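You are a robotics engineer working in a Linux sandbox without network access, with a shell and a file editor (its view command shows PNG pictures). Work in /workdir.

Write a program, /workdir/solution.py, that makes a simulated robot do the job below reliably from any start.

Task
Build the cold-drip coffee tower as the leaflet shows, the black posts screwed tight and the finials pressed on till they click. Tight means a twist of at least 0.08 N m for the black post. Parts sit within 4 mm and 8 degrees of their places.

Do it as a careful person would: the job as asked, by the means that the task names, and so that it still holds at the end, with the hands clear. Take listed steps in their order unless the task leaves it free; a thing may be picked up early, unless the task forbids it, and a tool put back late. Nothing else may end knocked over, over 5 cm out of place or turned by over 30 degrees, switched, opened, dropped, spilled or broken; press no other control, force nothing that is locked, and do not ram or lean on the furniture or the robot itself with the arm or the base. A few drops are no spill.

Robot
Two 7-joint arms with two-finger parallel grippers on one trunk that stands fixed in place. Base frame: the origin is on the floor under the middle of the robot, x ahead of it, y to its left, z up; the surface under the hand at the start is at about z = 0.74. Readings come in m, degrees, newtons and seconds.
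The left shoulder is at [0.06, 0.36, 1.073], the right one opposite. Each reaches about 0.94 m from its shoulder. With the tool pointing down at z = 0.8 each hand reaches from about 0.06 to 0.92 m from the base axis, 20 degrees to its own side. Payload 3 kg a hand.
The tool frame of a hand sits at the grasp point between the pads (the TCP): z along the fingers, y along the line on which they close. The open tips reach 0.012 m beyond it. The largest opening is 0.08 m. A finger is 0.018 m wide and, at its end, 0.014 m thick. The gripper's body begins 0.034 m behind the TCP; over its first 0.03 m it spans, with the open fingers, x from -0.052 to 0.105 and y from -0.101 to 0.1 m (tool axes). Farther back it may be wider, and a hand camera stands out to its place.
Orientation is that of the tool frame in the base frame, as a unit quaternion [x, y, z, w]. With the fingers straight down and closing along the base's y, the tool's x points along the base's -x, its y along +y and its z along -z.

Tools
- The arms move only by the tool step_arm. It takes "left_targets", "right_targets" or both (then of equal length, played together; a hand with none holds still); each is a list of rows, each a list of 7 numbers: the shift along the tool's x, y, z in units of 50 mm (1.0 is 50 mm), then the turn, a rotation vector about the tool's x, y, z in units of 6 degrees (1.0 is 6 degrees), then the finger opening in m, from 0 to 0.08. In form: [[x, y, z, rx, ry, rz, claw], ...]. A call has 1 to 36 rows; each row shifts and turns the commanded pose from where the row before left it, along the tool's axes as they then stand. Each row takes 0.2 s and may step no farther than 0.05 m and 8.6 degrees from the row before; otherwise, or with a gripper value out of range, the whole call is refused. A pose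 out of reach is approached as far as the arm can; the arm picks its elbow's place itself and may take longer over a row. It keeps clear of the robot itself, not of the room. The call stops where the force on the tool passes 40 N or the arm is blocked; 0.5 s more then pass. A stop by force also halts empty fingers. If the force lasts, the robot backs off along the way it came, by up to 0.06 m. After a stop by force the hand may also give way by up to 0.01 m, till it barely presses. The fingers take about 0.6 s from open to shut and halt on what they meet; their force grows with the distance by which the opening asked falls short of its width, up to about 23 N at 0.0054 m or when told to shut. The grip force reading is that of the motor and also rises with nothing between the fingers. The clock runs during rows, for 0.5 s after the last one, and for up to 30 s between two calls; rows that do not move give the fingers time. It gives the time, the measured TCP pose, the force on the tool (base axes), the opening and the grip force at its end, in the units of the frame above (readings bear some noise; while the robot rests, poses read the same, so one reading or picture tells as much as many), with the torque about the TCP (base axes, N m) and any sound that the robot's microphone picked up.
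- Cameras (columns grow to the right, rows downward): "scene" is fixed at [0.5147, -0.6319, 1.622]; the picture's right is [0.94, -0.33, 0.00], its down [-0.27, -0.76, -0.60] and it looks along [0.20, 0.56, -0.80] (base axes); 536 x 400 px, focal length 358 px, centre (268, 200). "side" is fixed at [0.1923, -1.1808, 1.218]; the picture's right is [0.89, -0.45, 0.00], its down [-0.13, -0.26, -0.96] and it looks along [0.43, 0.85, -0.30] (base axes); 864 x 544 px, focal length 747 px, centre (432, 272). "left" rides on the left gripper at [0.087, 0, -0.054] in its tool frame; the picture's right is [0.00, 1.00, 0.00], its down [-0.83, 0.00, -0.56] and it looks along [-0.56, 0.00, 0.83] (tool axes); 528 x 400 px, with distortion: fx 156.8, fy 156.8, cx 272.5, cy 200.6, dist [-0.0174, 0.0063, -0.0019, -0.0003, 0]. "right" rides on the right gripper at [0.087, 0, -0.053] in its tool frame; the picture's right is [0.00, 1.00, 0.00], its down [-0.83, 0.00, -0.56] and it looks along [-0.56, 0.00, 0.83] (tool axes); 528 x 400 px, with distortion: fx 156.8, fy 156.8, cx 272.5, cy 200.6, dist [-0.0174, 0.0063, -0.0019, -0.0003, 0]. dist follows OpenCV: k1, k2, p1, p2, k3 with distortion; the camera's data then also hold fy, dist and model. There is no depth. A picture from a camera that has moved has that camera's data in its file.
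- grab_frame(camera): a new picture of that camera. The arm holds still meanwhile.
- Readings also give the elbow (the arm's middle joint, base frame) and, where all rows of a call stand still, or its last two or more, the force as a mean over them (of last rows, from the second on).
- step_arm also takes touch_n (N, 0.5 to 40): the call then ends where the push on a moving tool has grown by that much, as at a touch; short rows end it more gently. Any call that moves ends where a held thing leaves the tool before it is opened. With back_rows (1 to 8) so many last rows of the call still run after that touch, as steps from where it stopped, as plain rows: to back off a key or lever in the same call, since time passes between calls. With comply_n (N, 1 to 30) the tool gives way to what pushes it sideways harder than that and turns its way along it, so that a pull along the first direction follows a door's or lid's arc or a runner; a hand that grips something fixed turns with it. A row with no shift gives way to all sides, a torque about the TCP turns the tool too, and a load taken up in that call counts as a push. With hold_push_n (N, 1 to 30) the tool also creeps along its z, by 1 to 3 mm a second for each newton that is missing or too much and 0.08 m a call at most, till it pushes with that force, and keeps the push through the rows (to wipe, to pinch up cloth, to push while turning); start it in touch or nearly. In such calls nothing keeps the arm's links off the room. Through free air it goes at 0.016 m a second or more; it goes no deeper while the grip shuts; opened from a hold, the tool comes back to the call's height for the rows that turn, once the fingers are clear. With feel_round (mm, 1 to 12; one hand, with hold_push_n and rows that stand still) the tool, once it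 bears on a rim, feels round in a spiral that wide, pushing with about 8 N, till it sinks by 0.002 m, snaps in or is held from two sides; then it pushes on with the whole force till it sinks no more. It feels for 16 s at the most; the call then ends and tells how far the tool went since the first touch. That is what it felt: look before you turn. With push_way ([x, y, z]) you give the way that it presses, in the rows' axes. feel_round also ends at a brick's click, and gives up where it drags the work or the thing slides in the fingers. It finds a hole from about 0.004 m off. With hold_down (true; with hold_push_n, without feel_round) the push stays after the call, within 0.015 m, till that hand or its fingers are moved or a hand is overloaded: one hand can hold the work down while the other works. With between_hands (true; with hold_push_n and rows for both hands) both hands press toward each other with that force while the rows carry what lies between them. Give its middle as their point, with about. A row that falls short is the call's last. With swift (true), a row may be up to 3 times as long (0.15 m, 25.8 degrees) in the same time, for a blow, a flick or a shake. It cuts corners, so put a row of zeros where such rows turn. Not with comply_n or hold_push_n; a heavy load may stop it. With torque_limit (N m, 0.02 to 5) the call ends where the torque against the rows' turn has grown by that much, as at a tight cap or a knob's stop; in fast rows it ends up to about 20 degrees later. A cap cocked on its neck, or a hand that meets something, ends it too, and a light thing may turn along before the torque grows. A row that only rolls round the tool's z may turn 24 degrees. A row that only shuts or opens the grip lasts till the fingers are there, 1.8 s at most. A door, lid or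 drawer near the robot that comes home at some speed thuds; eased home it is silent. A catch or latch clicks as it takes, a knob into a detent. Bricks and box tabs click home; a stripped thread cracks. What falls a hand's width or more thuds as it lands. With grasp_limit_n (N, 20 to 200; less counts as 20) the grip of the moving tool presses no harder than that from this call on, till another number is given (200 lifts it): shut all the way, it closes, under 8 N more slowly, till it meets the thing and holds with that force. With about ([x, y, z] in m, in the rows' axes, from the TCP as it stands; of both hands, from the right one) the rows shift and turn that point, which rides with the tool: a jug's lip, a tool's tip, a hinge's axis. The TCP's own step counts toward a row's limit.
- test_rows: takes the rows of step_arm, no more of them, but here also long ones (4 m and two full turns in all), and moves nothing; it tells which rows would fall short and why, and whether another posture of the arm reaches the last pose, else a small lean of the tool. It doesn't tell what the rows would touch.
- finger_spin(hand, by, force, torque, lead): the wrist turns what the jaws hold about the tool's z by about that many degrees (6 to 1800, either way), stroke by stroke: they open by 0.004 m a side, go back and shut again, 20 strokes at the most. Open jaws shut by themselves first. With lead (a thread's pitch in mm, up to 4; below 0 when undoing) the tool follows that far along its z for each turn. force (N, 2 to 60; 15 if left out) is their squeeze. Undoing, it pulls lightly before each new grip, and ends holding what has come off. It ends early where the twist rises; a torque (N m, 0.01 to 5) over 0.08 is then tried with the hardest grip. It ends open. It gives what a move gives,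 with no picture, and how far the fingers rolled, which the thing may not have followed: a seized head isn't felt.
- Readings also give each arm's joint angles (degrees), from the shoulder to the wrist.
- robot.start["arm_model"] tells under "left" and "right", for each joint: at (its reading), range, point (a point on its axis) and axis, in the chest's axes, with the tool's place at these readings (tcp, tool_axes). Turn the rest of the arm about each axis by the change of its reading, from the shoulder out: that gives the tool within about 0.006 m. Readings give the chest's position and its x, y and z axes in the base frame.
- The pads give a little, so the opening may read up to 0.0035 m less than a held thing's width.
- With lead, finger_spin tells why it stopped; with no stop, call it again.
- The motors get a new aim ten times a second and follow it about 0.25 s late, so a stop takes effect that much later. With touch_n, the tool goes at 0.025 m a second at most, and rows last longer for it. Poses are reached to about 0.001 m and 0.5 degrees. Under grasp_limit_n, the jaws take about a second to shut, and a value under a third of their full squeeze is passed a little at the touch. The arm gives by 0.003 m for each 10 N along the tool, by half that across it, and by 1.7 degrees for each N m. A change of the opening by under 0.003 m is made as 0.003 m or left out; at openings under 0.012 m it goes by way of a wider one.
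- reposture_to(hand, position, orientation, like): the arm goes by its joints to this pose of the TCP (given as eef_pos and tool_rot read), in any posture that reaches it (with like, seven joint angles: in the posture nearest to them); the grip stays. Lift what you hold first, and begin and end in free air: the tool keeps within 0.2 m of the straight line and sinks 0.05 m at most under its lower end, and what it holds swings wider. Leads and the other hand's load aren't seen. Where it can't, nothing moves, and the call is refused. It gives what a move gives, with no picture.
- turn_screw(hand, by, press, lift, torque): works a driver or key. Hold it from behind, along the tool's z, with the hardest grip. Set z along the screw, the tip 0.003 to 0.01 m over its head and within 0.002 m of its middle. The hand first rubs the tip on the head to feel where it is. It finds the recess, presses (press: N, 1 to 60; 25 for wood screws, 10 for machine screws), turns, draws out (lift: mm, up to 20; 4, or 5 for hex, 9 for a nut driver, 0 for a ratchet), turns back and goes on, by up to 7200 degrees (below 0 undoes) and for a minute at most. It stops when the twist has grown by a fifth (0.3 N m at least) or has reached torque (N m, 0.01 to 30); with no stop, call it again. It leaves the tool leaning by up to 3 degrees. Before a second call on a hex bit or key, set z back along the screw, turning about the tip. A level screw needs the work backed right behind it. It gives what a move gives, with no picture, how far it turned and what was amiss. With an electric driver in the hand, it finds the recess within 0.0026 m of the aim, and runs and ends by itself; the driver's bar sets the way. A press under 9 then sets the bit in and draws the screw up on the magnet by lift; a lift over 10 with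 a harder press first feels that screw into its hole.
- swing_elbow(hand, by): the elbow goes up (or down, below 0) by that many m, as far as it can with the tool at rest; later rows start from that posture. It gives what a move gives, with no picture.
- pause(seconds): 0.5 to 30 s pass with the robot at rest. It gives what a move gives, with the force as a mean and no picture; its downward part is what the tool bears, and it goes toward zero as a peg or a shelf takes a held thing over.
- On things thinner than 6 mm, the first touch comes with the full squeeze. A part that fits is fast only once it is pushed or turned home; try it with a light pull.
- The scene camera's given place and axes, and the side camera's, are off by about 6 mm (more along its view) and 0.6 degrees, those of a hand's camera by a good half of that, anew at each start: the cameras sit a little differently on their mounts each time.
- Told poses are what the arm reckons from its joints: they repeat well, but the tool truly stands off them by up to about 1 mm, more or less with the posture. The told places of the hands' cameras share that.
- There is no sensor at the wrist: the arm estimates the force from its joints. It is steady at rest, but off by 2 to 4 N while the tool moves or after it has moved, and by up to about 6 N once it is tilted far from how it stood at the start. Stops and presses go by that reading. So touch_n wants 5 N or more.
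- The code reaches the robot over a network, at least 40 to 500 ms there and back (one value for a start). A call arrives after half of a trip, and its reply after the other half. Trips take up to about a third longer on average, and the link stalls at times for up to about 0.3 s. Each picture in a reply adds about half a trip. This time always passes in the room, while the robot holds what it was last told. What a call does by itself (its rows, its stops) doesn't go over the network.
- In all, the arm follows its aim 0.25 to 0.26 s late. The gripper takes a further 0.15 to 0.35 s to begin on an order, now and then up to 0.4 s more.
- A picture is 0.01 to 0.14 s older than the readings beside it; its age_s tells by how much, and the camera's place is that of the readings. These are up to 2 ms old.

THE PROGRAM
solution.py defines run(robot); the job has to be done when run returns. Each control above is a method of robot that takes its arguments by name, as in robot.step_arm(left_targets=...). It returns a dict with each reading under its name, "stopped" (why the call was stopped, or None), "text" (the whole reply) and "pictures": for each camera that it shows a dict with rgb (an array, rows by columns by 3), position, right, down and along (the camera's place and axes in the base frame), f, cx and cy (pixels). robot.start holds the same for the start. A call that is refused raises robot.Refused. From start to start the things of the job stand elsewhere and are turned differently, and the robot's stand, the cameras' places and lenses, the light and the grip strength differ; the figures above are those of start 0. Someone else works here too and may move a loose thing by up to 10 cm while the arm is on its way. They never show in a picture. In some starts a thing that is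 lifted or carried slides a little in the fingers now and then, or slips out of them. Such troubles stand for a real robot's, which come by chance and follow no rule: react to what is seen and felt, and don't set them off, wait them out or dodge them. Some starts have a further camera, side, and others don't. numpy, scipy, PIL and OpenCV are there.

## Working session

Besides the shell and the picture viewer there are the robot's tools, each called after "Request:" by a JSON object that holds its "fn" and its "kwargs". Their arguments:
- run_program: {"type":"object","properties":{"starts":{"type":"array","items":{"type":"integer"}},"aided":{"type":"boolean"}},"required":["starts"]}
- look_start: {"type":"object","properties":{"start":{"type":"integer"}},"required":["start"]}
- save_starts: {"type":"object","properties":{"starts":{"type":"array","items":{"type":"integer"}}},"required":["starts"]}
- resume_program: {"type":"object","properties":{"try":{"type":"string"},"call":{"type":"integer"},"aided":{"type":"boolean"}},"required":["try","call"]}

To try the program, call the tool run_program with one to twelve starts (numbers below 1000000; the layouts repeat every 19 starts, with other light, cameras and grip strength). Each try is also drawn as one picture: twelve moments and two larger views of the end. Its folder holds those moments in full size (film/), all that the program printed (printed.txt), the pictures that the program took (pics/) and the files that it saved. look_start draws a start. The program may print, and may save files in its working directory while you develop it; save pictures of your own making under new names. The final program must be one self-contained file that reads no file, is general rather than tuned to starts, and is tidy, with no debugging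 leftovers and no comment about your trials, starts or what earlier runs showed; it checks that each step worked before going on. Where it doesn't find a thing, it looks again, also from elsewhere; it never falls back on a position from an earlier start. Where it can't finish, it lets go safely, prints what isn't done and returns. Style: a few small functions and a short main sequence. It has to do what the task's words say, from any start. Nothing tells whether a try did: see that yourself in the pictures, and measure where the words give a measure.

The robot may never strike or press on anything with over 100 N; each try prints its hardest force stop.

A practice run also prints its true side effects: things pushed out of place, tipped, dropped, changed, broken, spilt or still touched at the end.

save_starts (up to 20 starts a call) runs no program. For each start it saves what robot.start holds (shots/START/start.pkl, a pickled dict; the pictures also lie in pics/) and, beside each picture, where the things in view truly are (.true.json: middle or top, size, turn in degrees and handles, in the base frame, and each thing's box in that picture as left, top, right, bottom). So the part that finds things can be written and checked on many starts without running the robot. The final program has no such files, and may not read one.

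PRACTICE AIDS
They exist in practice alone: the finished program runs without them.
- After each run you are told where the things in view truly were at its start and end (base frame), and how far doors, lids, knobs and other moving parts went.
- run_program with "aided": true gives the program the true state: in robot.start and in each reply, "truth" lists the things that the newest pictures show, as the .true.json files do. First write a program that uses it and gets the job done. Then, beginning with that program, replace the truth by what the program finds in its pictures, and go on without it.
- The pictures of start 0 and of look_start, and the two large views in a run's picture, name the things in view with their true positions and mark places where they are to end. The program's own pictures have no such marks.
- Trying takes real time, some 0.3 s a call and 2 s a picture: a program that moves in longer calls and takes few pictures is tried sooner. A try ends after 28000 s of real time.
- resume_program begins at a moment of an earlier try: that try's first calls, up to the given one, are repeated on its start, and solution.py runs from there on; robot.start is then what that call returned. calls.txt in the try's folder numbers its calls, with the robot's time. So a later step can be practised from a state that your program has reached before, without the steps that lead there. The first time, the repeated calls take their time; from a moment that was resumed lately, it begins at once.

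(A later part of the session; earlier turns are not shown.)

```bash
cd /workdir && cat src/e_hand.py src/f_plan.py
```

```text
# ---------------------------------------------------------------- the arms

OPEN = 0.08
FLANGE, WRIST_OFFSET, UPPER_ARM, FOREARM = 0.207, 0.088, 0.3266, 0.3928
REST_JOINTS = [0, 11, 0, 70, 0, 100, 0]


class Trouble(Exception):
    """A step went wrong and may be tried again."""


class Stuck(Exception):
    """The job cannot go on."""


@dataclass
class Load:
    """What a hand holds: its pose in the tool's axes, now and at first, where the tool took it, whether it
    stood there, and its width between the fingers."""
    kind: str
    pose: Pose
    gripped: Pose
    taken: Pose
    stood: bool
    width: float


def tool_pose(point, yaw, pitch=0.0):
    """Fingers down, the camera behind them as seen along yaw, and the tips pitched along yaw."""
    return Pose(point, turn(UP * yaw) @ turn([0, -pitch, 0]) @ np.diag([-1.0, 1.0, -1.0]))


def eased(length):
    """The shares of a move at the ends of its rows, for a length in full steps."""
    steps = np.ones(max(1, math.ceil(length)))
    if length > 1.5:
        steps = np.r_[0.5, steps[1:], 0.5]
    return np.cumsum(steps) / steps.sum()


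class Hand:
    def __init__(self, robot, side):
        self.robot, self.side, self.sign = robot, side, 1 if side == 'left' else -1
        self.shoulder = np.add(robot.start['chest position'], [0.06, 0.36 * self.sign, 0])
        self.rest = tool_pose([0.68, 0.36, 1.2] if side == 'left' else [0.68, -0.42, 1.2], 0)
        self.mount, self.offset = Pose([0, 0, 0]), np.zeros(3)
        self.claw = OPEN
        self.load = None
        self.heard = ''
        self.failed = []
        self.read(robot.start)

    def read(self, reply):
        self.reply = reply
        self.pose = Pose(reply[f'{self.side}_eef_pos'], Rotation.from_quat(reply[f'{self.side}_tool_rot']).as_matrix())
        self.opening = reply[f'{self.side}_opening']
        self.force = np.array(reply[f'{self.side}_force'])
        self.squeeze = reply[f'{self.side}_grip_force']
        self.joints = reply[f'{self.side}_joint angles']
        self.heard += str(reply.get('heard', ''))
        return reply['stopped']

    def azimuth(self, point):
        return bearing(point - self.shoulder)

    def twist(self, pose):
        """The angle of the last joint, which ranges from -209 to 119."""
        return wrap((pose.yaw - self.azimuth(pose.p)) * self.sign + 45) - 45

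    def facing(self, point, twist):
        """The pose, fingers down, with this twist of the last joint."""
        return tool_pose(point, self.azimuth(point) + twist * self.sign)

    def wrist(self, pose):
        axis = pose.R[:, 2]
        flange = pose.p - FLANGE * axis
        return flange - WRIST_OFFSET * unit(flange - self.shoulder - (flange - self.shoulder) @ axis * axis)

    def spare_reach(self, pose):
        return UPPER_ARM + FOREARM - np.linalg.norm(self.wrist(pose) - self.shoulder)

    def bend(self, pose):
        """The angle between the forearm and the fingers."""
        line = self.wrist(pose) - self.shoulder
        span = np.linalg.norm(line)
        corner = math.acos(min(1, (FOREARM ** 2 + span ** 2 - UPPER_ARM ** 2) / (2 * FOREARM * span)))
        return math.degrees(math.acos(line @ pose.R[:, 2] / span) - corner) - 12

    def reaches(self, pose):
        return (self.spare_reach(pose) > 0.002 and -197 < self.twist(pose) < 107
                and self.bend(pose) > 0 and pose.lean > 127)

    def drawn_in(self, pose):
        """The pose, drawn toward the shoulder till it is within reach."""
        while self.spare_reach(pose) < 0.004:
            pose = pose.shifted(-0.003 * heading(self.azimuth(pose.p)))
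        return pose

    def turning(self, start, end):
        """The angle from start to end, the way round that the wrist can go, and the attitude after a share of it.
        A standing load is spun about the vertical; else the tool rolls about its own axis, which spares the elbow."""
        spin = (self.twist(end) - self.twist(start)) * self.sign + wrap(self.azimuth(end.p) - self.azimuth(start.p))
        if self.load and self.load.stood:
            first, then = UP * spin, turn_of(turn(-UP * spin) @ end.R @ start.R.T)
        else:
            then = -start.R[:, 2] * spin
            first = turn_of(end.R @ start.R.T @ turn(-then))
        return np.linalg.norm(first + then), lambda share: turn(first * share) @ turn(then * share) @ start.R

    def between(self, start, end, step):
        """The poses of the rows from start to end."""
        angle, attitude = self.turning(start, end)
        length = max(np.linalg.norm(end.p - start.p) / step, angle / 7.8)
        return [Pose(start.p + share * (end.p - start.p), attitude(share)) for share in eased(length)]

    def move(self, *stations, step=0.045, **options):
        """Goes through the poses and tells why it was stopped, if it was. With the fingers at a slant the left
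        elbow may drift toward the wall, so it is watched and swung back up."""
        path = [self.pose]
        for station in stations:
            path += self.between(path[-1], station, step)
        steps = [before.inverse() @ after for before, after in zip(path, path[1:])]
        steps = [s for s in steps[:-1] if np.linalg.norm(s.p) + np.linalg.norm(turn_of(s.R)) > 1e-6] + steps[-1:]
        rows = [[*map(float, s.p / 0.05), *map(float, turn_of(s.R) / 6), float(self.claw)] for s in steps]
        watch = self.side == 'left' and not options and min(pose.lean for pose in path) < 160
        batch = 7 if watch else 36
        for first in range(0, len(rows), batch):
            stopped = self.read(self.robot.step_arm(**{f'{self.side}_targets': rows[first:first + batch]}, **options))
            if stopped:
                return stopped
            if watch and self.reply['left_elbow'][1] > 0.385 and self.joints[2] > 15:
                self.read(self.robot.swing_elbow(hand='left', by=0.1))
        return None

    def go(self, *stations, step=0.045):
        """Moves through free air and makes sure of arriving."""
        for _ in range(3):
            if self.move(*stations, step=step):
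                break
            miss = self.pose.inverse() @ stations[-1]
            if np.linalg.norm(miss.p) < 0.002 and miss.lean < 1 and abs(miss.yaw) < 1:
                return
            if np.linalg.norm(self.force) > 12:
                break
            stations = stations[-1:]
        self.check_load()
        self.failed.append(stations[-1])
        raise Trouble(f'the {self.side} arm does not get to {stations[-1].p.round(3)}')

    def check_load(self):
        """Shuts fingers that have gone slack, and makes sure that they still hold the part as they took it."""
        if self.load and self.squeeze < 5:
            self.grip(0)
        if self.load and self.opening < self.load.width - 0.003:
            raise Trouble(f'the {self.load.kind} has slipped in the fingers')

    def straighten(self):
        """Brings the elbow back up, in the rest pose."""
        orientation = Rotation.from_matrix(self.rest.R).as_quat()
        self.read(self.robot.reposture_to(hand=self.side, position=self.rest.p.tolist(),
                                          orientation=orientation.tolist(), like=REST_JOINTS))

    def rise(self, by):
        self.move(self.drawn_in(self.pose.shifted(UP * by)))

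    def grip(self, opening):
        self.claw = float(np.clip(opening, 0, OPEN))
        self.read(self.robot.step_arm(**{f'{self.side}_targets': [[0.0] * 6 + [self.claw]]}))

    def camera(self, picture):
        return told_camera(picture).shifted(-self.offset) @ self.mount

    def look(self):
        picture = self.robot.grab_frame(camera=self.side)['pictures'][self.side]
        return View(picture, self.camera(picture), self.pose, self.opening)


# ---------------------------------------------------------------- planning grips and ways

# height: of the TCP over the part's underside; width: the opening that holds it;
# entry: how far over its seat the part first meets the tower; slack: from how far over it the part has gone in.
Grip = namedtuple('Grip', 'height width entry slack')
GRIPS = {
    'base': Grip(0.035, 0.0055, 0.0, 0.0),
    'black post': Grip(0.100, 0.0151, 0.012, 0.008),
    'carafe': Grip(0.090, 0.0475, 0.004, 0.0025),
    'shelf': Grip(0.0135, 0.0155, 0.024, 0.004),
    'cup': Grip(0.052, 0.0576, 0.014, 0.004),
    'filter': Grip(0.051, 0.0119, 0.057, 0.008),
    'sprinkler': Grip(0.019, 0.0562, 0.006, 0.0035),
    'brass post': Grip(0.080, 0.0151, 0.014, 0.006),
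    'finial': Grip(0.016, 0.0187, 0.009, 0.005),
    'flask': Grip(0.094, 0.0515, 0.014, 0.004),
    'lid': Grip(0.019, 0.0536, 0.006, 0.0035),
    'needle': Grip(0.1205, 0.0173, 0.107, 0.004),
}
# Where along its axis a lying part can be gripped, and from what lean a part drops back onto its foot.
LYING_GRIPS = {'black post': (0.090, 0.060, 0.030), 'brass post': (0.070, 0.045, 0.020), 'finial': (0.011,),
               'carafe': (0.086,), 'cup': (0.050, 0.030), 'flask': (0.095,), 'filter': (0.043,), 'needle': (0.121,),
               'sprinkler': (0.010,), 'lid': (0.010,)}
RIGHTING = {'finial': 24, 'filter': 28, 'cup': 10, 'sprinkler': 32, 'lid': 32}
UPRIGHT_ONLY = ('shelf', 'filter', 'carafe')
PITCHES = (0, -7, -14, -21, -28, -35, -42, -49)
FAIR, BLOCKED = 5.0, 16.0
Plan = namedtuple('Plan', 'cost hand take put')
NO_PLAN = Plan(np.inf, None, None, None)
Room = namedtuple('Room', 'columns back left')


@dataclass(eq=False)
class Part:
    kind: str
    pose: Pose
    move_before: int = None
    moved: bool = False


def columns_of(kind, pose):
    """Upright cylinders (x, y, radius, top) that enclose a part."""
    if kind in THREEFOLD:
        hub, end = ((0.084, 0.020), (0.003, 0.032)) if kind == 'base' else ((0.042, 0.010), (0.015, 0.010))
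        return [(*pose.p[:2], hub[0], pose.p[2] + hub[1])] + [
            (*pose.apply(POST_CIRCLE * heading(corner))[:2], end[0], pose.p[2] + end[1]) for corner in CORNERS]
    radii, heights = SHAPES[kind].profile.T
    if standing(pose):
        return [(*pose.p[:2], radius, pose.p[2] + heights[radii >= radius].max()) for radius in set(radii)]
    levels = np.linspace(0, heights[-1], 12)
    return [(x, y, radius, z + radius * math.sin(math.radians(pose.lean)))
            for (x, y, z), radius in zip(pose.apply(np.outer(levels, UP)), np.interp(levels, heights, radii))]


def holder_columns(things):
    """Cylinders that enclose the rack under the posts and the stand under the needle."""
    posts = [pose.p[:2] for kind, pose in things if kind.endswith('post')]
    return ([(*(a + b) / 2, 0.024, TABLE + RACK) for a, b in itertools.product(posts, posts) if a[0] <= b[0]]
            + [(*pose.p[:2], 0.032, TABLE + RACK) for kind, pose in things if kind == 'needle'])


def leaflet_columns(pose):
    """Rows of cylinders that rise like stairs over the leaflet."""
    return [(*pose.apply([Leaflet.depth * row / 8 + 0.03, y, 0])[:2], 0.03, TABLE + Leaflet.height * (row + 1) / 8)
            for row in range(8) for y in np.linspace(-1, 1, 12) * (Leaflet.width / 2 - 0.022)]


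def top_of(kind, pose):
    return max(column[3] for column in columns_of(kind, pose))


def box_points(xs, ys, z):
    return [(x, y, z) for x in np.linspace(*xs, 2 + int((xs[1] - xs[0]) / 0.008))
            for y in np.linspace(*ys, 2 + int((ys[1] - ys[0]) / 0.008))]


PALM = np.array(box_points((-0.028, 0.020), (-0.101, 0.101), -0.034)
                + box_points((-0.052, -0.036), (-0.101, 0.101), -0.043)
                + box_points((0.028, 0.036), (-0.101, 0.101), -0.043)
                + box_points((0.044, 0.105), (-0.022, 0.022), -0.034)
                + [(x, y, -0.09) for x in (-0.052, 0.036) for y in np.linspace(-0.104, 0.104, 21)]
                + [(x, y, z) for x in (-0.032, 0.032) for y in np.linspace(-0.09, -0.04, 6) for z in (-0.125, -0.15)])


def finger_points(opening):
    return np.array([(x, side * (opening / 2 + y), z) for x in (-0.009, 0, 0.009) for side in (-1, 1)
                     for z, thick in ((0.012, 0.014), (-0.004, 0.016), (-0.02, 0.02)) for y in (0, thick)])


def body_of(hand, pose, extra=()):
    """Points and radii that fill the palm, the extra points in the tool's axes, the wrist and the forearm."""
    wrist = hand.wrist(pose)
    back = unit(hand.shoulder + UP * 0.12 - wrist)
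    inward = hand.sign * unit(np.cross(back, pose.R[:, 2]))
    along = np.repeat(np.arange(-0.04, 0.4, 0.04), 3)
    bulge = np.interp(along, [-0.04, 0, 0.06, 0.22], [0.01, 0.08, 0.08, 0]) * np.resize([0, 0.5, 1], len(along))
    groups = [(pose.apply(np.vstack([PALM, *extra])), 0.0),
              (pose.apply(np.outer([-0.13, -0.17, -0.21, -0.25], UP)), 0.046),
              (wrist + np.outer(along, back) + np.outer(bulge, inward), 0.053)]
    return np.vstack([points for points, _ in groups]), np.hstack([[r] * len(points) for points, r in groups])


def beside(points, columns):
    """How far each point is to the side of each column."""
    return np.hypot(points[:, :1] - columns[:, 0], points[:, 1:2] - columns[:, 1]) - columns[:, 2]


def clearance(hand, pose, room, opening=None):
    """How near the palm and forearm, and with an opening the fingers, come to anything. A thin thing that reaches
    up between the points of the palm counts by its height."""
    points, radii = body_of(hand, pose, [finger_points(opening)] if opening else [])
    columns = room.columns[room.columns[:, 3] > points[:, 2].min() - 0.05]
    aside, above = beside(points, columns), points[:, 2:] - columns[:, 3]
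    things = np.where((aside > 0) & (above > 0), np.hypot(aside, above), np.maximum(aside, above)).min(1, initial=1)
    pierced = above[:len(PALM)][aside[:len(PALM)] < 0.002].min(initial=1)
    back = max(room.back, pose.p[0] + 0.03)
    walls = np.minimum(0.88 * (back - points[:, 0]) + 0.47 * (points[:, 2] - TABLE), room.left - points[:, 1])
    return min(np.min(things - radii), pierced, np.min(walls - radii) / 8 + 0.012, points[:len(PALM), 2].min() - TABLE)


def awkwardness(hand, tool, room, opening=None):
    """The cost of a tool pose: for passing near things, for a twisted or stretched arm and for having failed."""
    free, spare = clearance(hand, tool, room, opening), hand.spare_reach(tool)
    failures = sum(gap(pose.p, tool.p) < 0.03 and np.trace(pose.R.T @ tool.R) > 2.9 for pose in hand.failed)
    return (50 * max(0, 0.02 - free) + 2500 * max(0, 0.004 - free) + 0.3 * (hand.twist(tool) / 150) ** 2
            + 5 * max(0, 0.04 - spare) + 400 * max(0, 0.009 - spare) + max(0, 15 - hand.bend(tool)) / 10 + 3 * failures)


def holds(part, pitch):
    """For each way to hold a part: its pose in the tool's axes, and the tool poses that take it so."""
    kind, pose = part.kind, part.pose
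    point, yaws = UP * GRIPS[kind].height, range(0, 360, 10)
    if kind == 'shelf':
        point, yaws = point - heading(0) * (Shelf.hub + Shelf.bore) / 2, CORNERS
        tools = [pose @ tool_pose(point, yaw, pitch) for yaw in (90, -90)]
    elif standing(pose):
        tools = [pose @ tool_pose(point, 0, pitch)]
    elif upended(pose):
        tools = [tool_pose(pose.apply(UP * SHAPES[kind].height * 0.4), pose.yaw, pitch) @ Pose([0, 0, -0.005])]
    else:
        yaws = [0]
        tools = [tool_pose(pose.apply(UP * z), pose.yaw + flip, pitch) for z in LYING_GRIPS[kind] for flip in (0, 180)]
    for tool in tools:
        tips = tool.apply(finger_points(0))[:, 2].min()
        held = tool.shifted(UP * max(0, underside(kind, pose) + 0.0015 - tips)).inverse() @ pose
        yield held, [pose @ upright([0, 0, 0], yaw) @ held.inverse() for yaw in yaws]


def best_tool(hand, tools, lift, room, opening=None):
    """The least awkward of these tool poses, and its cost."""
    return min(((awkwardness(hand, tool, room, opening), tool) for tool in tools
                if hand.reaches(tool) and hand.reaches(tool.shifted(UP * lift))),
               key=lambda option: option[0], default=(np.inf, None))


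def above_floor(room, part):
    """The room without what the part lies on."""
    return room._replace(columns=room.columns[room.columns[:, 3] > underside(part.kind, part.pose) + 0.003])


def like_poses(kind, pose):
    """The poses, turned about the vertical, that serve as well as this one."""
    yaws = CORNERS if kind == 'shelf' else range(0, 360, 10) if standing(pose) or upended(pose) else [0]
    return [Pose(pose.p, turn(UP * yaw) @ pose.R) for yaw in yaws]


def plan_carry(hand, part, target, room, entry=0.0, pitches=PITCHES):
    """The cheapest way for this hand to take the part and to set it down at the target, if there is one."""
    best, around = NO_PLAN, above_floor(room, part)
    targets = like_poses(part.kind, target) if target else []
    for pitch in pitches:
        extra = abs(pitch) / (12 if standing(part.pose) else 50)
        for held, takes in holds(part, pitch) if best.cost > extra else ():
            taking, take = best_tool(hand, takes, 0.03, around, GRIPS[part.kind].width + 0.018)
            if taking + extra < best.cost:
                puts = [pose @ held.inverse() for pose in targets]
                putting, put = best_tool(hand, puts, entry + 0.012, room) if puts else (0, None)
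                best = min(best, Plan(taking + putting + extra, hand, take, put), key=lambda plan: plan.cost)
    return best


def passing_height(hand, pose, columns, margin):
    """The least height of the TCP at which the hand and its load pass over everything here."""
    extra = [finger_points(max(hand.opening, hand.claw))]
    if hand.load:
        extra.append(np.vstack(hulls_of(hand.load.kind, hand.load.pose))[::5])
        if not hand.load.stood:
            extra.append(-UP @ pose.R * (SHAPES[hand.load.kind].height + 0.01))
    points, radii = body_of(hand, pose, extra)
    tops = np.where(beside(points, columns) < radii[:, None] + margin, columns[:, 3], TABLE).max(1)
    return pose.p[2] + np.max(tops + radii + margin - points[:, 2])


def way_over(hand, start, via, goal, columns):
    """Poses from over start, by way of a point, to over the goal. They rise once and sink once, and only as
    far as they must with a load; an empty hand keeps well up."""
    corners = np.array([start.p, via, goal.p])
    marks = np.cumsum([0, gap(start.p, via) + 1e-6, gap(via, goal.p) + 1e-6])
    angle, attitude = hand.turning(start, goal)
    rows = max(marks[-1] / (0.025 if hand.load else 0.04), angle / 7.7)
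    poses = [Pose([np.interp(share * marks[-1], marks, axis) for axis in corners.T], attitude(share))
             for share in np.linspace(0, 1, math.ceil(rows) + 1)]
    heights = np.r_[start.p[2], np.zeros(len(poses) - 2), goal.p[2]]
    for _ in range(2):
        needs = [passing_height(hand, pose, columns, 0.016 if hand.load else 0.022) for pose in poses]
        heights = np.maximum(heights, ndimage.maximum_filter1d(needs, 3 if hand.load else 7))
        heights = np.minimum(np.maximum.accumulate(heights), np.maximum.accumulate(heights[::-1])[::-1])
        poses = [hand.drawn_in(Pose(at_height(pose.p, z), pose.R)) for pose, z in zip(poses, heights)]
    return poses


def low_way(hand, start, goal, room, front):
    """The way for a load that keeps it lowest, with little detour."""
    vias = [start.p + reach * heading(angle) for reach in (0.07, 0.14) for angle in range(0, 360, 24)]
    vias = [via for via in vias if via[0] > min(front + 0.07, start.p[0]) and via[0] < room.back - 0.05
            and via[1] < max(room.left - 0.11, start.p[1]) and 0.33 < gap(via, hand.shoulder) < 0.78]
    ways = [way_over(hand, start, via, goal, room.columns) for via in [(start.p + goal.p) / 2] + vias]
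    return min(ways, key=lambda way: sum(gap(a.p, b.p) * (b.p[2] - start.p[2] + 0.05) for a, b in zip(way, way[1:])))


def distances(points, start, end):
    """The horizontal distances of points from the stretch between start and end."""
    way, offsets = (end - start)[:2], points[:, :2] - start[:2]
    share = np.clip(offsets @ way / (way @ way + 1e-12), 0, 1)
    return np.linalg.norm(offsets - np.outer(share, way), axis=1)
```

```bash
cd /workdir && sed -n 1,420p src/g_job.py
```

```text
# ---------------------------------------------------------------- the bench

def seats(kind, z, corners=False):
    return [(kind, pose) for _, pose in on_corners(None, z * MM)] if corners else [(kind, Pose(UP * z * MM))]


STEPS = (seats('black post', 20, True) + seats('carafe', 20) + seats('shelf', 124) + seats('cup', 120)
         + seats('filter', 123) + seats('sprinkler', 174) + seats('brass post', 134, True) + seats('shelf', 220)
         + seats('finial', 231, True) + seats('flask', 216) + seats('lid', 306) + seats('needle', 215))
LEFT_HANDED = ('black post', 'brass post', 'shelf')
AREA = (0.3, -0.8), (1.04, 0.62)


def tower_of(steps):
    return Group(SHAPES['base'].members + [(SHAPES[kind], seat) for kind, seat in steps])


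class Bench:
    """The two hands, the parts on the table and the tower."""

    def __init__(self, robot):
        self.robot = robot
        self.hands = self.left, self.right = Hand(robot, 'left'), Hand(robot, 'right')
        self.parts, self.built, self.fixtures, self.lost = [], [], [], []
        self.base = self.edges = self.walls = None

    def hand_for(self, kind):
        return self.left if kind in LEFT_HANDED else self.right

    def of_kind(self, kind):
        return [part for part in self.parts if part.kind == kind]

    def things(self, without=(), built=None):
        """The kind and the pose of every part whose place is known."""
        return ([(part.kind, part.pose) for part in self.parts + [self.base] if part not in without]
                + [(kind, self.base.pose @ seat) for kind, seat in (self.built if built is None else built)])

    def top_on(self, kind, seat):
        return top_end(kind, self.base.pose @ seat)

    def room(self, without=(), built=None):
        columns = [column for thing in self.things(without, built) for column in columns_of(*thing)]
        return Room(np.array(columns + self.fixtures), *self.walls)

    def lose(self, part, why):
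        """Notes that a part has to be looked for, and breaks the step off."""
        self.parts = [other for other in self.parts if other is not part]
        self.lost.append((part.kind, part.pose.p))
        raise Trouble(f'the {part.kind} {why}')


def park(bench, hand):
    if gap(hand.pose.p, hand.rest.p) > 0.01:
        travel(bench, hand, hand.rest)
        if abs(hand.joints[2]) > 12:
            hand.straighten()


def travel(bench, hand, goal):
    """Goes up, across and down to the goal, with the other hand out of the way. An elbow that has drifted
    is set right first, the sooner when the goal is near the wall on the left."""
    if goal is not hand.rest:
        if abs(hand.joints[2]) > (12 if goal.p[1] > 0.25 else 35) and not hand.load:
            park(bench, hand)
        park(bench, bench.left if hand is bench.right else bench.right)
    if hand.load:
        way = low_way(hand, hand.pose.shifted(UP * 0.03), goal, bench.room(), bench.edges[0])
        hand.move(hand.pose.shifted(UP * 0.03), step=0.015)
        hand.check_load()
        hand.go(*way, goal, step=0.03)
        hand.check_load()
    else:
        columns = bench.room().columns if bench.base else np.array([[0, 0, 9, TABLE + 0.22]])
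        hand.go(*way_over(hand, hand.pose, (hand.pose.p + goal.p) / 2, goal, columns), goal)


def lower(hand, tool, entry):
    """Feels its way down from entry over the tool pose, and tells how far over it the hand stopped."""
    hand.go(tool.shifted(UP * (entry + 0.005)), step=0.02)
    hand.move(tool.shifted(-UP * 0.005), step=0.0025, touch_n=8)
    hand.check_load()
    return hand.pose.p[2] - tool.p[2]


def point_at(bench, point):
    """Brings shut fingertips over a point, and gives the hand and the pose in which they touch it."""
    options = []
    for hand, pitch in itertools.product(bench.hands, PITCHES[:3]):
        tools = [tool_pose(point, yaw, pitch) @ Pose([0, 0, -0.012]) for yaw in range(0, 360, 15)]
        cost, tool = best_tool(hand, tools, 0.02, bench.room())
        options.append((cost + 3 * gap(hand.pose.p, point) + (pitch / 6) ** 2, hand, tool))
    cost, hand, tool = min(options, key=lambda option: option[0])
    if cost > BLOCKED + 5:
        raise Stuck(f'no hand gets to {point.round(3)}')
    hand.grip(0)
    travel(bench, hand, tool.shifted(UP * 0.022))
    return hand, tool


def felt_at(bench, point):
    """Whether fingertips that come from above meet something at this point."""
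    hand, tool = point_at(bench, point)
    height = lower(hand, tool.shifted(-UP * 0.003), 0.018) - 0.003
    note('felt', '', hand, height)
    hand.rise(0.04)
    return abs(height) < 0.004


# ---------------------------------------------------------------- finding the parts

def told_offset(views):
    """By how much the told places of a camera are shifted, level, against those of its tool."""
    axes = np.vstack([np.c_[view.tool.R, np.eye(3)[:, :2]] for view in views])
    apart = np.hstack([view.picture['position'] - view.tool.p for view in views])
    return np.r_[np.linalg.lstsq(axes, apart, rcond=None)[0][3:], 0]


def calibrate(bench, hand, kind, pose, earlier):
    """Finds how the hand's camera sits on its mount, from looks at one part from several sides.
    Gives the earlier views and the new ones, all set right."""
    views = []
    for twist, z in ((75, 1.0), (75, 0.91), (-5, 0.91), (-85, 0.91), (-165, 0.91)):
        high = hand.drawn_in(hand.facing(at_height(pose.p, 1.0), twist))
        hand.go(Pose(at_height(high.p, z), high.R)) if views else travel(bench, hand, high)
        views.append(hand.look())
    hand.offset = told_offset(earlier + views)
    for view in views:
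        view.camera = hand.camera(view.picture)
    result = best_fit(fit(SHAPES[kind], start, views, [0.005, 0.005, 0.0003, 0, 0, 3], (14, 14, 11, 8, 6, 4, 3, 2, 2, 2),
                          camera_play=[0.003, 0.003, 0.004, 0.5, 0.5, 0.5])
                      for start in (pose, measure(kind, pose.p, views, 0.012).pose))
    note('calib', kind, result, pose)
    if result.support < 0.55:
        raise Trouble(f'the {hand.side} camera does not show the {kind} clearly')
    hand.mount = hand.mount @ result.camera
    for view in earlier + views:
        view.camera = hand.camera(view.picture)
    return earlier + views


def sweep(bench, hand, kind, stations):
    """Views from the stations (x, y, yaw), and from beside them till a part of this kind is found, on which the
    hand's camera is then calibrated."""
    views = []
    for inward, z in ((0, 1.0), (0.08, 1.04), (0.16, 0.98)):
        for x, y, yaw in stations:
            travel(bench, hand, hand.drawn_in(tool_pose([x, y - hand.sign * inward, z], yaw)))
            views.append(hand.look())
        chart = Map(views, *AREA)
        bench.edges = bench.edges or chart.table_edges()
        for pose in search(chart, kind, 1, [], bench.edges):
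            return calibrate(bench, hand, kind, pose, views)
    raise Stuck(f'no {kind} is to be seen')


def survey(bench):
    """Looks the table over and finds the parts."""
    views = sweep(bench, bench.right, 'base', ((0.53, -0.52, 0), (0.76, -0.52, 60), (0.76, -0.3, 120),
                                               (0.53, -0.3, 0), (0.53, -0.08, 0), (0.74, -0.08, 120)))
    views += sweep(bench, bench.left, 'shelf', ((0.53, 0.36, 0), (0.76, 0.38, -90), (0.76, 0.14, -120), (0.53, 0.12, 0)))
    chart, things, missing = Map(views, *AREA), [], []
    for kind, count in COUNTS.items():
        found = search(chart, kind, count, things, bench.edges)
        things += [(kind, pose) for pose in found]
        missing += [kind] * (count - len(found))
    if 'base' in missing:
        raise Trouble('the base is not to be seen')
    bench.base, *bench.parts = [Part(*thing) for thing in things]
    leaflet = search_leaflet(views, np.array([bench.edges[0] + 0.46, bench.base.pose.p[1], TABLE]))
    bench.fixtures = holder_columns(things) + (leaflet_columns(leaflet) if leaflet else [])
    bench.walls = bench.edges[0] + 0.45, max(pose.p[1] for _, pose in things) + 0.11
    bench.lost = [(kind, bench.base.pose.p) for kind in missing]


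def look_round(bench, point, height, count):
    """Views of a point from several sides, from this height or as near to it as there is room."""
    hand = min(bench.hands, key=lambda hand: gap(hand.shoulder, point))
    hand.claw, room, views = OPEN, bench.room(), []
    for sector in sorted(np.array_split(np.arange(-170, 91, 20), count),
                         key=lambda sector: sector[0] * (-1 if hand.twist(hand.pose) > -40 else 1)):
        options = []
        for twist, back in itertools.product(sector, (0, 0.04, 0.08, 0.12)):
            pose = hand.drawn_in(hand.facing(at_height(point, height), twist) @ Pose([back, 0, 0]))
            pose = Pose(at_height(pose.p, max(height, passing_height(hand, pose, room.columns, 0.022))), pose.R)
            pose = hand.drawn_in(pose)
            eye = pose.apply([0.087, 0, -0.054])
            options.append((awkwardness(hand, pose, room) / 30 + np.linalg.norm(eye - point)
                            + abs(twist - sector.mean()) / 2000, pose))
        travel(bench, hand, min(options, key=lambda option: option[0])[1])
        views.append(hand.look())
    return views


def find_tower(bench, near):
    """Finds the base, with what stands on it, after it has been moved."""
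    views = look_round(bench, near, max(0.92, TABLE + tower_of(bench.built).height + 0.03), 2)
    if bench.built:
        poses = [upright(near, bench.base.pose.yaw + yaw) for yaw in range(-60, 60, 6)]
    else:
        poses = search(Map(views, near - 0.25, near + 0.25), 'base', 1, [], bench.edges) or [bench.base.pose]
    result = locate(tower_of(bench.built), poses, grid(0.12 * bool(bench.built), 0.003), views, [0.003, 0.003, 0, 0, 0, 3])
    note('found', 'base', result, bench.base.pose)
    if result.support < CLEARLY:
        raise Trouble('the base is not to be seen')
    bench.base.pose = result.pose
    for part in bench.parts:
        part.move_before = None


def on_tower(bench, number, views, reach):
    """The best fit for a step's part on or about its seat."""
    kind, seat = STEPS[number]
    shape = Group([(SHAPES[kind], seat)], tower_of(STEPS[:number]).members)
    shifts = np.vstack([grid(reach, 0.002) + UP * z for z in np.arange(0, min(GRIPS[kind].entry, 0.024) + MM, 0.003)])
    play = [0.002, 0.002, 0.001, 0, 0, 0]
    result = likelier(fit(shape, bench.base.pose, views, play), locate(shape, [bench.base.pose], shifts, views, play))
    return result._replace(pose=result.pose @ seat)


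def find_part(bench, kind, near):
    """Looks for a part round a place, and then all over the table."""
    due = STEPS[len(bench.built)]
    if kind == due[0] == 'filter' and gap(near, bench.base.pose.p) < 0.06 and felt_at(bench, bench.top_on(*due)):
        return bench.built.append(due)
    stations = [np.array([bench.edges[0] + x, y, TABLE]) for x in (0.1, 0.32) for y in np.arange(-0.55, 0.4, 0.23)]
    for centre in [at_height(near, TABLE)] + sorted(stations, key=lambda station: gap(station, near)):
        views = look_round(bench, centre, 0.96, 3)
        if kind == due[0] != 'filter' and gap(centre, bench.base.pose.p) < 0.1:
            result = on_tower(bench, len(bench.built), views, 0.025)
            if result.support > SURELY:
                return bench.parts.append(Part(kind, result.pose))
        masked = [copy.deepcopy(view) for view in views]
        for view, (other, pose) in itertools.product(masked, bench.things()):
            if other not in THREEFOLD or kind in ('lid', 'shelf') or pose.p[2] > TABLE + 0.05:
                view.cover(hulls_of(other, pose))
        chart = Map(masked, centre - 0.22, centre + 0.22)
        for guess in itertools.islice(search_fallen(chart, kind, bench.things(), bench.edges, views), 2):
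            note('guess', kind, guess, guess.pose)
            place = middle(kind, guess.pose)
            close = look_round(bench, place, top_of(kind, guess.pose) + 0.07, 2)
            result = any_pose(kind, place, close, 0.024 if kind in RACKED else 0.012, guess.pose)
            result = finial_pose(result, close) if kind == 'finial' else result
            note('found', kind, result, guess.pose)
            if result.support > SURELY and is_new(kind, result.pose, bench.things()):
                return bench.parts.append(Part(kind, settled(kind, result.pose)))
    raise Stuck(f'the {kind} is not to be found')


# ---------------------------------------------------------------- taking and setting down

def look_at(hand, kind, pose, reach):
    """Fits a part that rests near this pose."""
    spins = (0,) if standing(pose) else (-8, -4, 0, 4, 8)
    pivot = Pose(middle(kind, pose))
    poses = [upright(pivot.p, spin) @ pivot.inverse() @ pose for spin in spins]
    play = [0.003, 0.003, 0, 0, 0, 3 * (kind in THREEFOLD or not standing(pose))]
    shape, views = shape_of(kind, pose), [hand.look()]
    return best_fit([fit(shape, pose, views, play), locate(shape, poses, grid(reach, reach / 10), views, play)])


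def take(bench, part, plan):
    """Looks at a part from close by and grips it."""
    hand, width = plan.hand, GRIPS[part.kind].width
    over = UP * (top_of(part.kind, part.pose) - plan.take.p[2])
    hand.claw = OPEN
    travel(bench, hand, hand.drawn_in(plan.take.shifted(over + UP * 0.035)))
    result = look_at(hand, part.kind, part.pose, 0.015)
    note('take', part.kind, result, part.pose)
    if result.support < FAINTLY:
        bench.lose(part, 'is not where it was')
    tool, part.pose = result.pose @ part.pose.inverse() @ plan.take, result.pose
    hand.claw = min(OPEN, width + (0.012 if part.kind == 'base' else 0.018))
    hand.go(tool.shifted(over + UP * 0.019))
    if not hand.move(tool, step=0.005, touch_n=10) or hand.pose.p[2] < tool.p[2] + 0.002:
        hand.grip(0)
    if abs(hand.opening - width) > 0.003:
        hand.failed.append(tool)
        hand.grip(width + 0.018)
        hand.move(tool.shifted(over + UP * 0.025), step=0.02)
        bench.lose(part, 'has not come between the fingers')


def pick(bench, part, plan):
    """Makes a part the load of the plan's hand."""
    hand, centred = plan.hand, plan.take.inverse() @ part.pose
    take(bench, part, plan)
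    held = hand.pose.inverse() @ part.pose
    held.p[1] = centred.p[1]
    hand.load = Load(part.kind, held, held, hand.pose, standing(part.pose), GRIPS[part.kind].width)
    bench.parts.remove(part)


def carry(bench, plan, lift):
    """Brings the load to a little over where the plan puts it."""
    travel(bench, plan.hand, plan.hand.drawn_in(plan.put.shifted(UP * lift + 0.012 * heading(plan.put.yaw))))


def look_at_load(hand):
    """Measures how far the held part has slid or swung, and gives the view with it masked out."""
    load, view = hand.load, hand.look()
    shape, pivot = (SHAPES if load.stood else FALLEN)[load.kind], upright(hand.pose.p, hand.pose.yaw)
    swings = not load.stood and shape.height > 0.03
    play = [0.0005 if load.stood else 0.002, 0.0007, 0.002, 0.3, 2 if swings else 0.7, load.kind == 'shelf']
    poses = [pivot @ leaning([0, 0, 0], 0, swing) @ pivot.inverse() @ hand.pose @ load.gripped @ upright([0, 0, 0], spin)
             for swing in (range(-45, 46, 3) if swings else [0])
             for spin in (range(-12, 13, 2) if load.kind == 'shelf' else [0])]
    result = likelier(fit(shape, hand.pose @ load.pose, [view], play, pivot=pivot),
                      locate(shape, poses, np.outer(np.arange(-0.014, 0.0011, MM), UP), [view], play, pivot))
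    note('held', load.kind, result, hand.pose @ load.pose)
    if result.support > FAINTLY:
        load.pose = hand.pose.inverse() @ result.pose
    view.cover(hulls_of(load.kind, hand.pose @ load.pose))
    return view


def tool_for(hand, target):
    """The tool pose nearest to the present one that sets the held part down at the target."""
    held = hand.pose @ hand.load.pose
    if hand.load.kind == 'shelf':
        return upright(target.p, held.yaw - wrap(held.yaw - target.yaw, 120)) @ hand.load.pose.inverse()
    righting = Rotation.align_vectors([target.R[:, 2]], [held.R[:, 2]])[0].as_matrix()
    return Pose(target.p, righting @ held.R) @ hand.load.pose.inverse()


def let_go(hand):
    load, hand.load = hand.load, None
    hand.grip(GRIPS[load.kind].width + (0.005 if load.kind == 'filter' else 0.012))
    hand.rise(max(0, top_of(load.kind, hand.pose @ load.pose) - hand.pose.p[2]) + 0.035)


def spare_place(bench, hand):
    """The lowest tool pose for setting the held part down: where it was taken or, as a post's peg is easily missed,
    so near to the bare table that a post that hangs askew comes to lie there."""
    load, tools = hand.load, []
    if load.stood and load.kind.endswith('post'):
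        tools = [tool_pose(pose.p + UP * 0.025, yaw) for yaw in range(0, 360, 20)
                 for _, pose in standing_places(bench, Part(load.kind, Pose(at_height(hand.pose.p, TABLE))), ())[:3]]
    return best_tool(hand, tools, 0.15, bench.room())[1] or load.taken


def put_down(bench, hand):
    """Sets down what the hand still holds, however low it hangs now. Either way it has to be looked for."""
    load, tool = hand.load, hand.load.taken
    hand.grip(0)
    if hand.opening > 0.003:
        sunk = 0.035 * (hand.opening < GRIPS[load.kind].width - 0.003)
        load.pose, load.width = load.gripped.shifted(-sunk * UP @ hand.pose.R), hand.opening
        if gap(hand.pose.p, tool.p) > 0.003:
            tool = spare_place(bench, hand)
            travel(bench, hand, hand.drawn_in(Pose(at_height(tool.p, load.taken.p[2] + sunk + 0.03), tool.R)))
        hand.move(tool.shifted(-UP * 0.004), step=0.004, touch_n=8)
    bench.lost.append((load.kind, hand.pose.p))
    let_go(hand)


# ---------------------------------------------------------------- making room

def table_spots(bench, part, radius, step):
    """Spots on the table, within reach of the part's hand, with this much room to the table's edges."""
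    (front, right, _), shoulder = bench.edges, bench.hand_for(part.kind).shoulder
    spots = at_height(middle(part.kind, part.pose), TABLE) + grid(0.6, step)
    (x, y, _), span = spots.T, distances(spots, shoulder, shoulder)
    return spots[(front + radius + 0.01 < x) & (x < front + 0.42 - radius) & (right + 0.04 < y - radius)
                 & (y + radius < bench.walls[1] - 0.1) & (0.35 < span) & (span < 0.77)]


def best_few(places):
    """The cheapest of the places (cost, pose) that lie well apart."""
    few = []
    for cost, pose in sorted(places, key=lambda place: place[0]):
        if len(few) < 6 and all(gap(pose.p, other.p) > 0.05 for _, other in few):
            few.append((cost, pose))
    return few


def standing_places(bench, part, keep_clear):
    """Poses from which a part's hand can later take it straight from above, with their costs."""
    radius, shoulder = SHAPES[part.kind].radius, bench.hand_for(part.kind).shoulder
    may_roll = part.kind in RACKED or not standing(part.pose)
    brink = bench.edges[0] + (0.18 if may_roll else radius + 0.05)
    spots = table_spots(bench, part, radius, 0.02)
    free = beside(spots, bench.room([part]).columns).min(1) - radius
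    tower = keep_clear[1] if keep_clear else bench.base.pose.p
    shadow = np.array([distances(tower[None], shoulder, spot)[0] for spot in spots])
    way, wanted = distances(spots, part.pose.p, part.pose.p), 0.14 if upended(part.pose) else 0.06
    costs = (way + 10 * (wanted - free).clip(0) + 20 * (0.19 - shadow).clip(0)
             + 2 * (distances(spots, shoulder, shoulder) - 0.65).clip(0) + 10 * (brink - spots[:, 0]).clip(0))
    usable = (free > 0.01) & (way >= 0.07 * upended(part.pose))
    if keep_clear:
        usable &= distances(spots, *keep_clear) > DISC.radius + 0.018 + radius
    lean = 0 if standing(part.pose) else 180 if upended(part.pose) else RIGHTING.get(part.kind, 0)
    pose = resting(part.kind, np.zeros(3), part.pose.yaw, lean)
    return best_few((cost, pose.shifted(spot)) for cost, spot in zip(costs[usable], spots[usable]))


def lying_places(bench, part):
    """Poses in which a part could lie so that its hand can take it slantwise by its top end, with their costs."""
    kind, hand, room, places = part.kind, bench.hand_for(part.kind), bench.room([part]), []
    lean = (UPENDED if upended(part.pose) else LYING)[kind]
    level, spots = resting(kind, np.zeros(3), 0, lean), table_spots(bench, part, SHAPES[kind].height / 2, 0.03)
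    _, (slantwise,) = next(holds(Part(kind, resting(kind, np.zeros(3), 0, LYING[kind])), PITCHES[-1]))
    for spot, yaw in itertools.product(spots[beside(spots, room.columns).min(1) > 0.02], range(0, 360, 30)):
        pose, tool = upright(spot, yaw) @ level, upright(spot, yaw) @ slantwise
        if hand.reaches(tool) and gap(spot, part.pose.p) < 0.45:
            outline = np.array(columns_of(kind, pose))
            free = np.min(beside(outline, room.columns) - outline[:, 2:3])
            if free > 0.008:
                places.append((awkwardness(hand, tool, room, GRIPS[kind].width + 0.018) + 3 * gap(spot, part.pose.p)
                               + 20 * max(0, 0.03 - free) + 12 * max(0, bench.edges[0] + 0.2 - spot[0]), pose))
    return best_few(places)


def ways_out(bench, part):
    """Yields the free level shifts that bring a lying part to where a hand can grip it."""
    room, outline = bench.room([part]), np.array(columns_of(part.kind, part.pose))
    for angle in range(0, 360, 30 if part.kind == 'finial' else 90):
        for shift in np.outer(np.arange(0.04, 0.13, 0.02), heading(part.pose.yaw + angle)):
            there = outline + np.r_[shift, 0]
```

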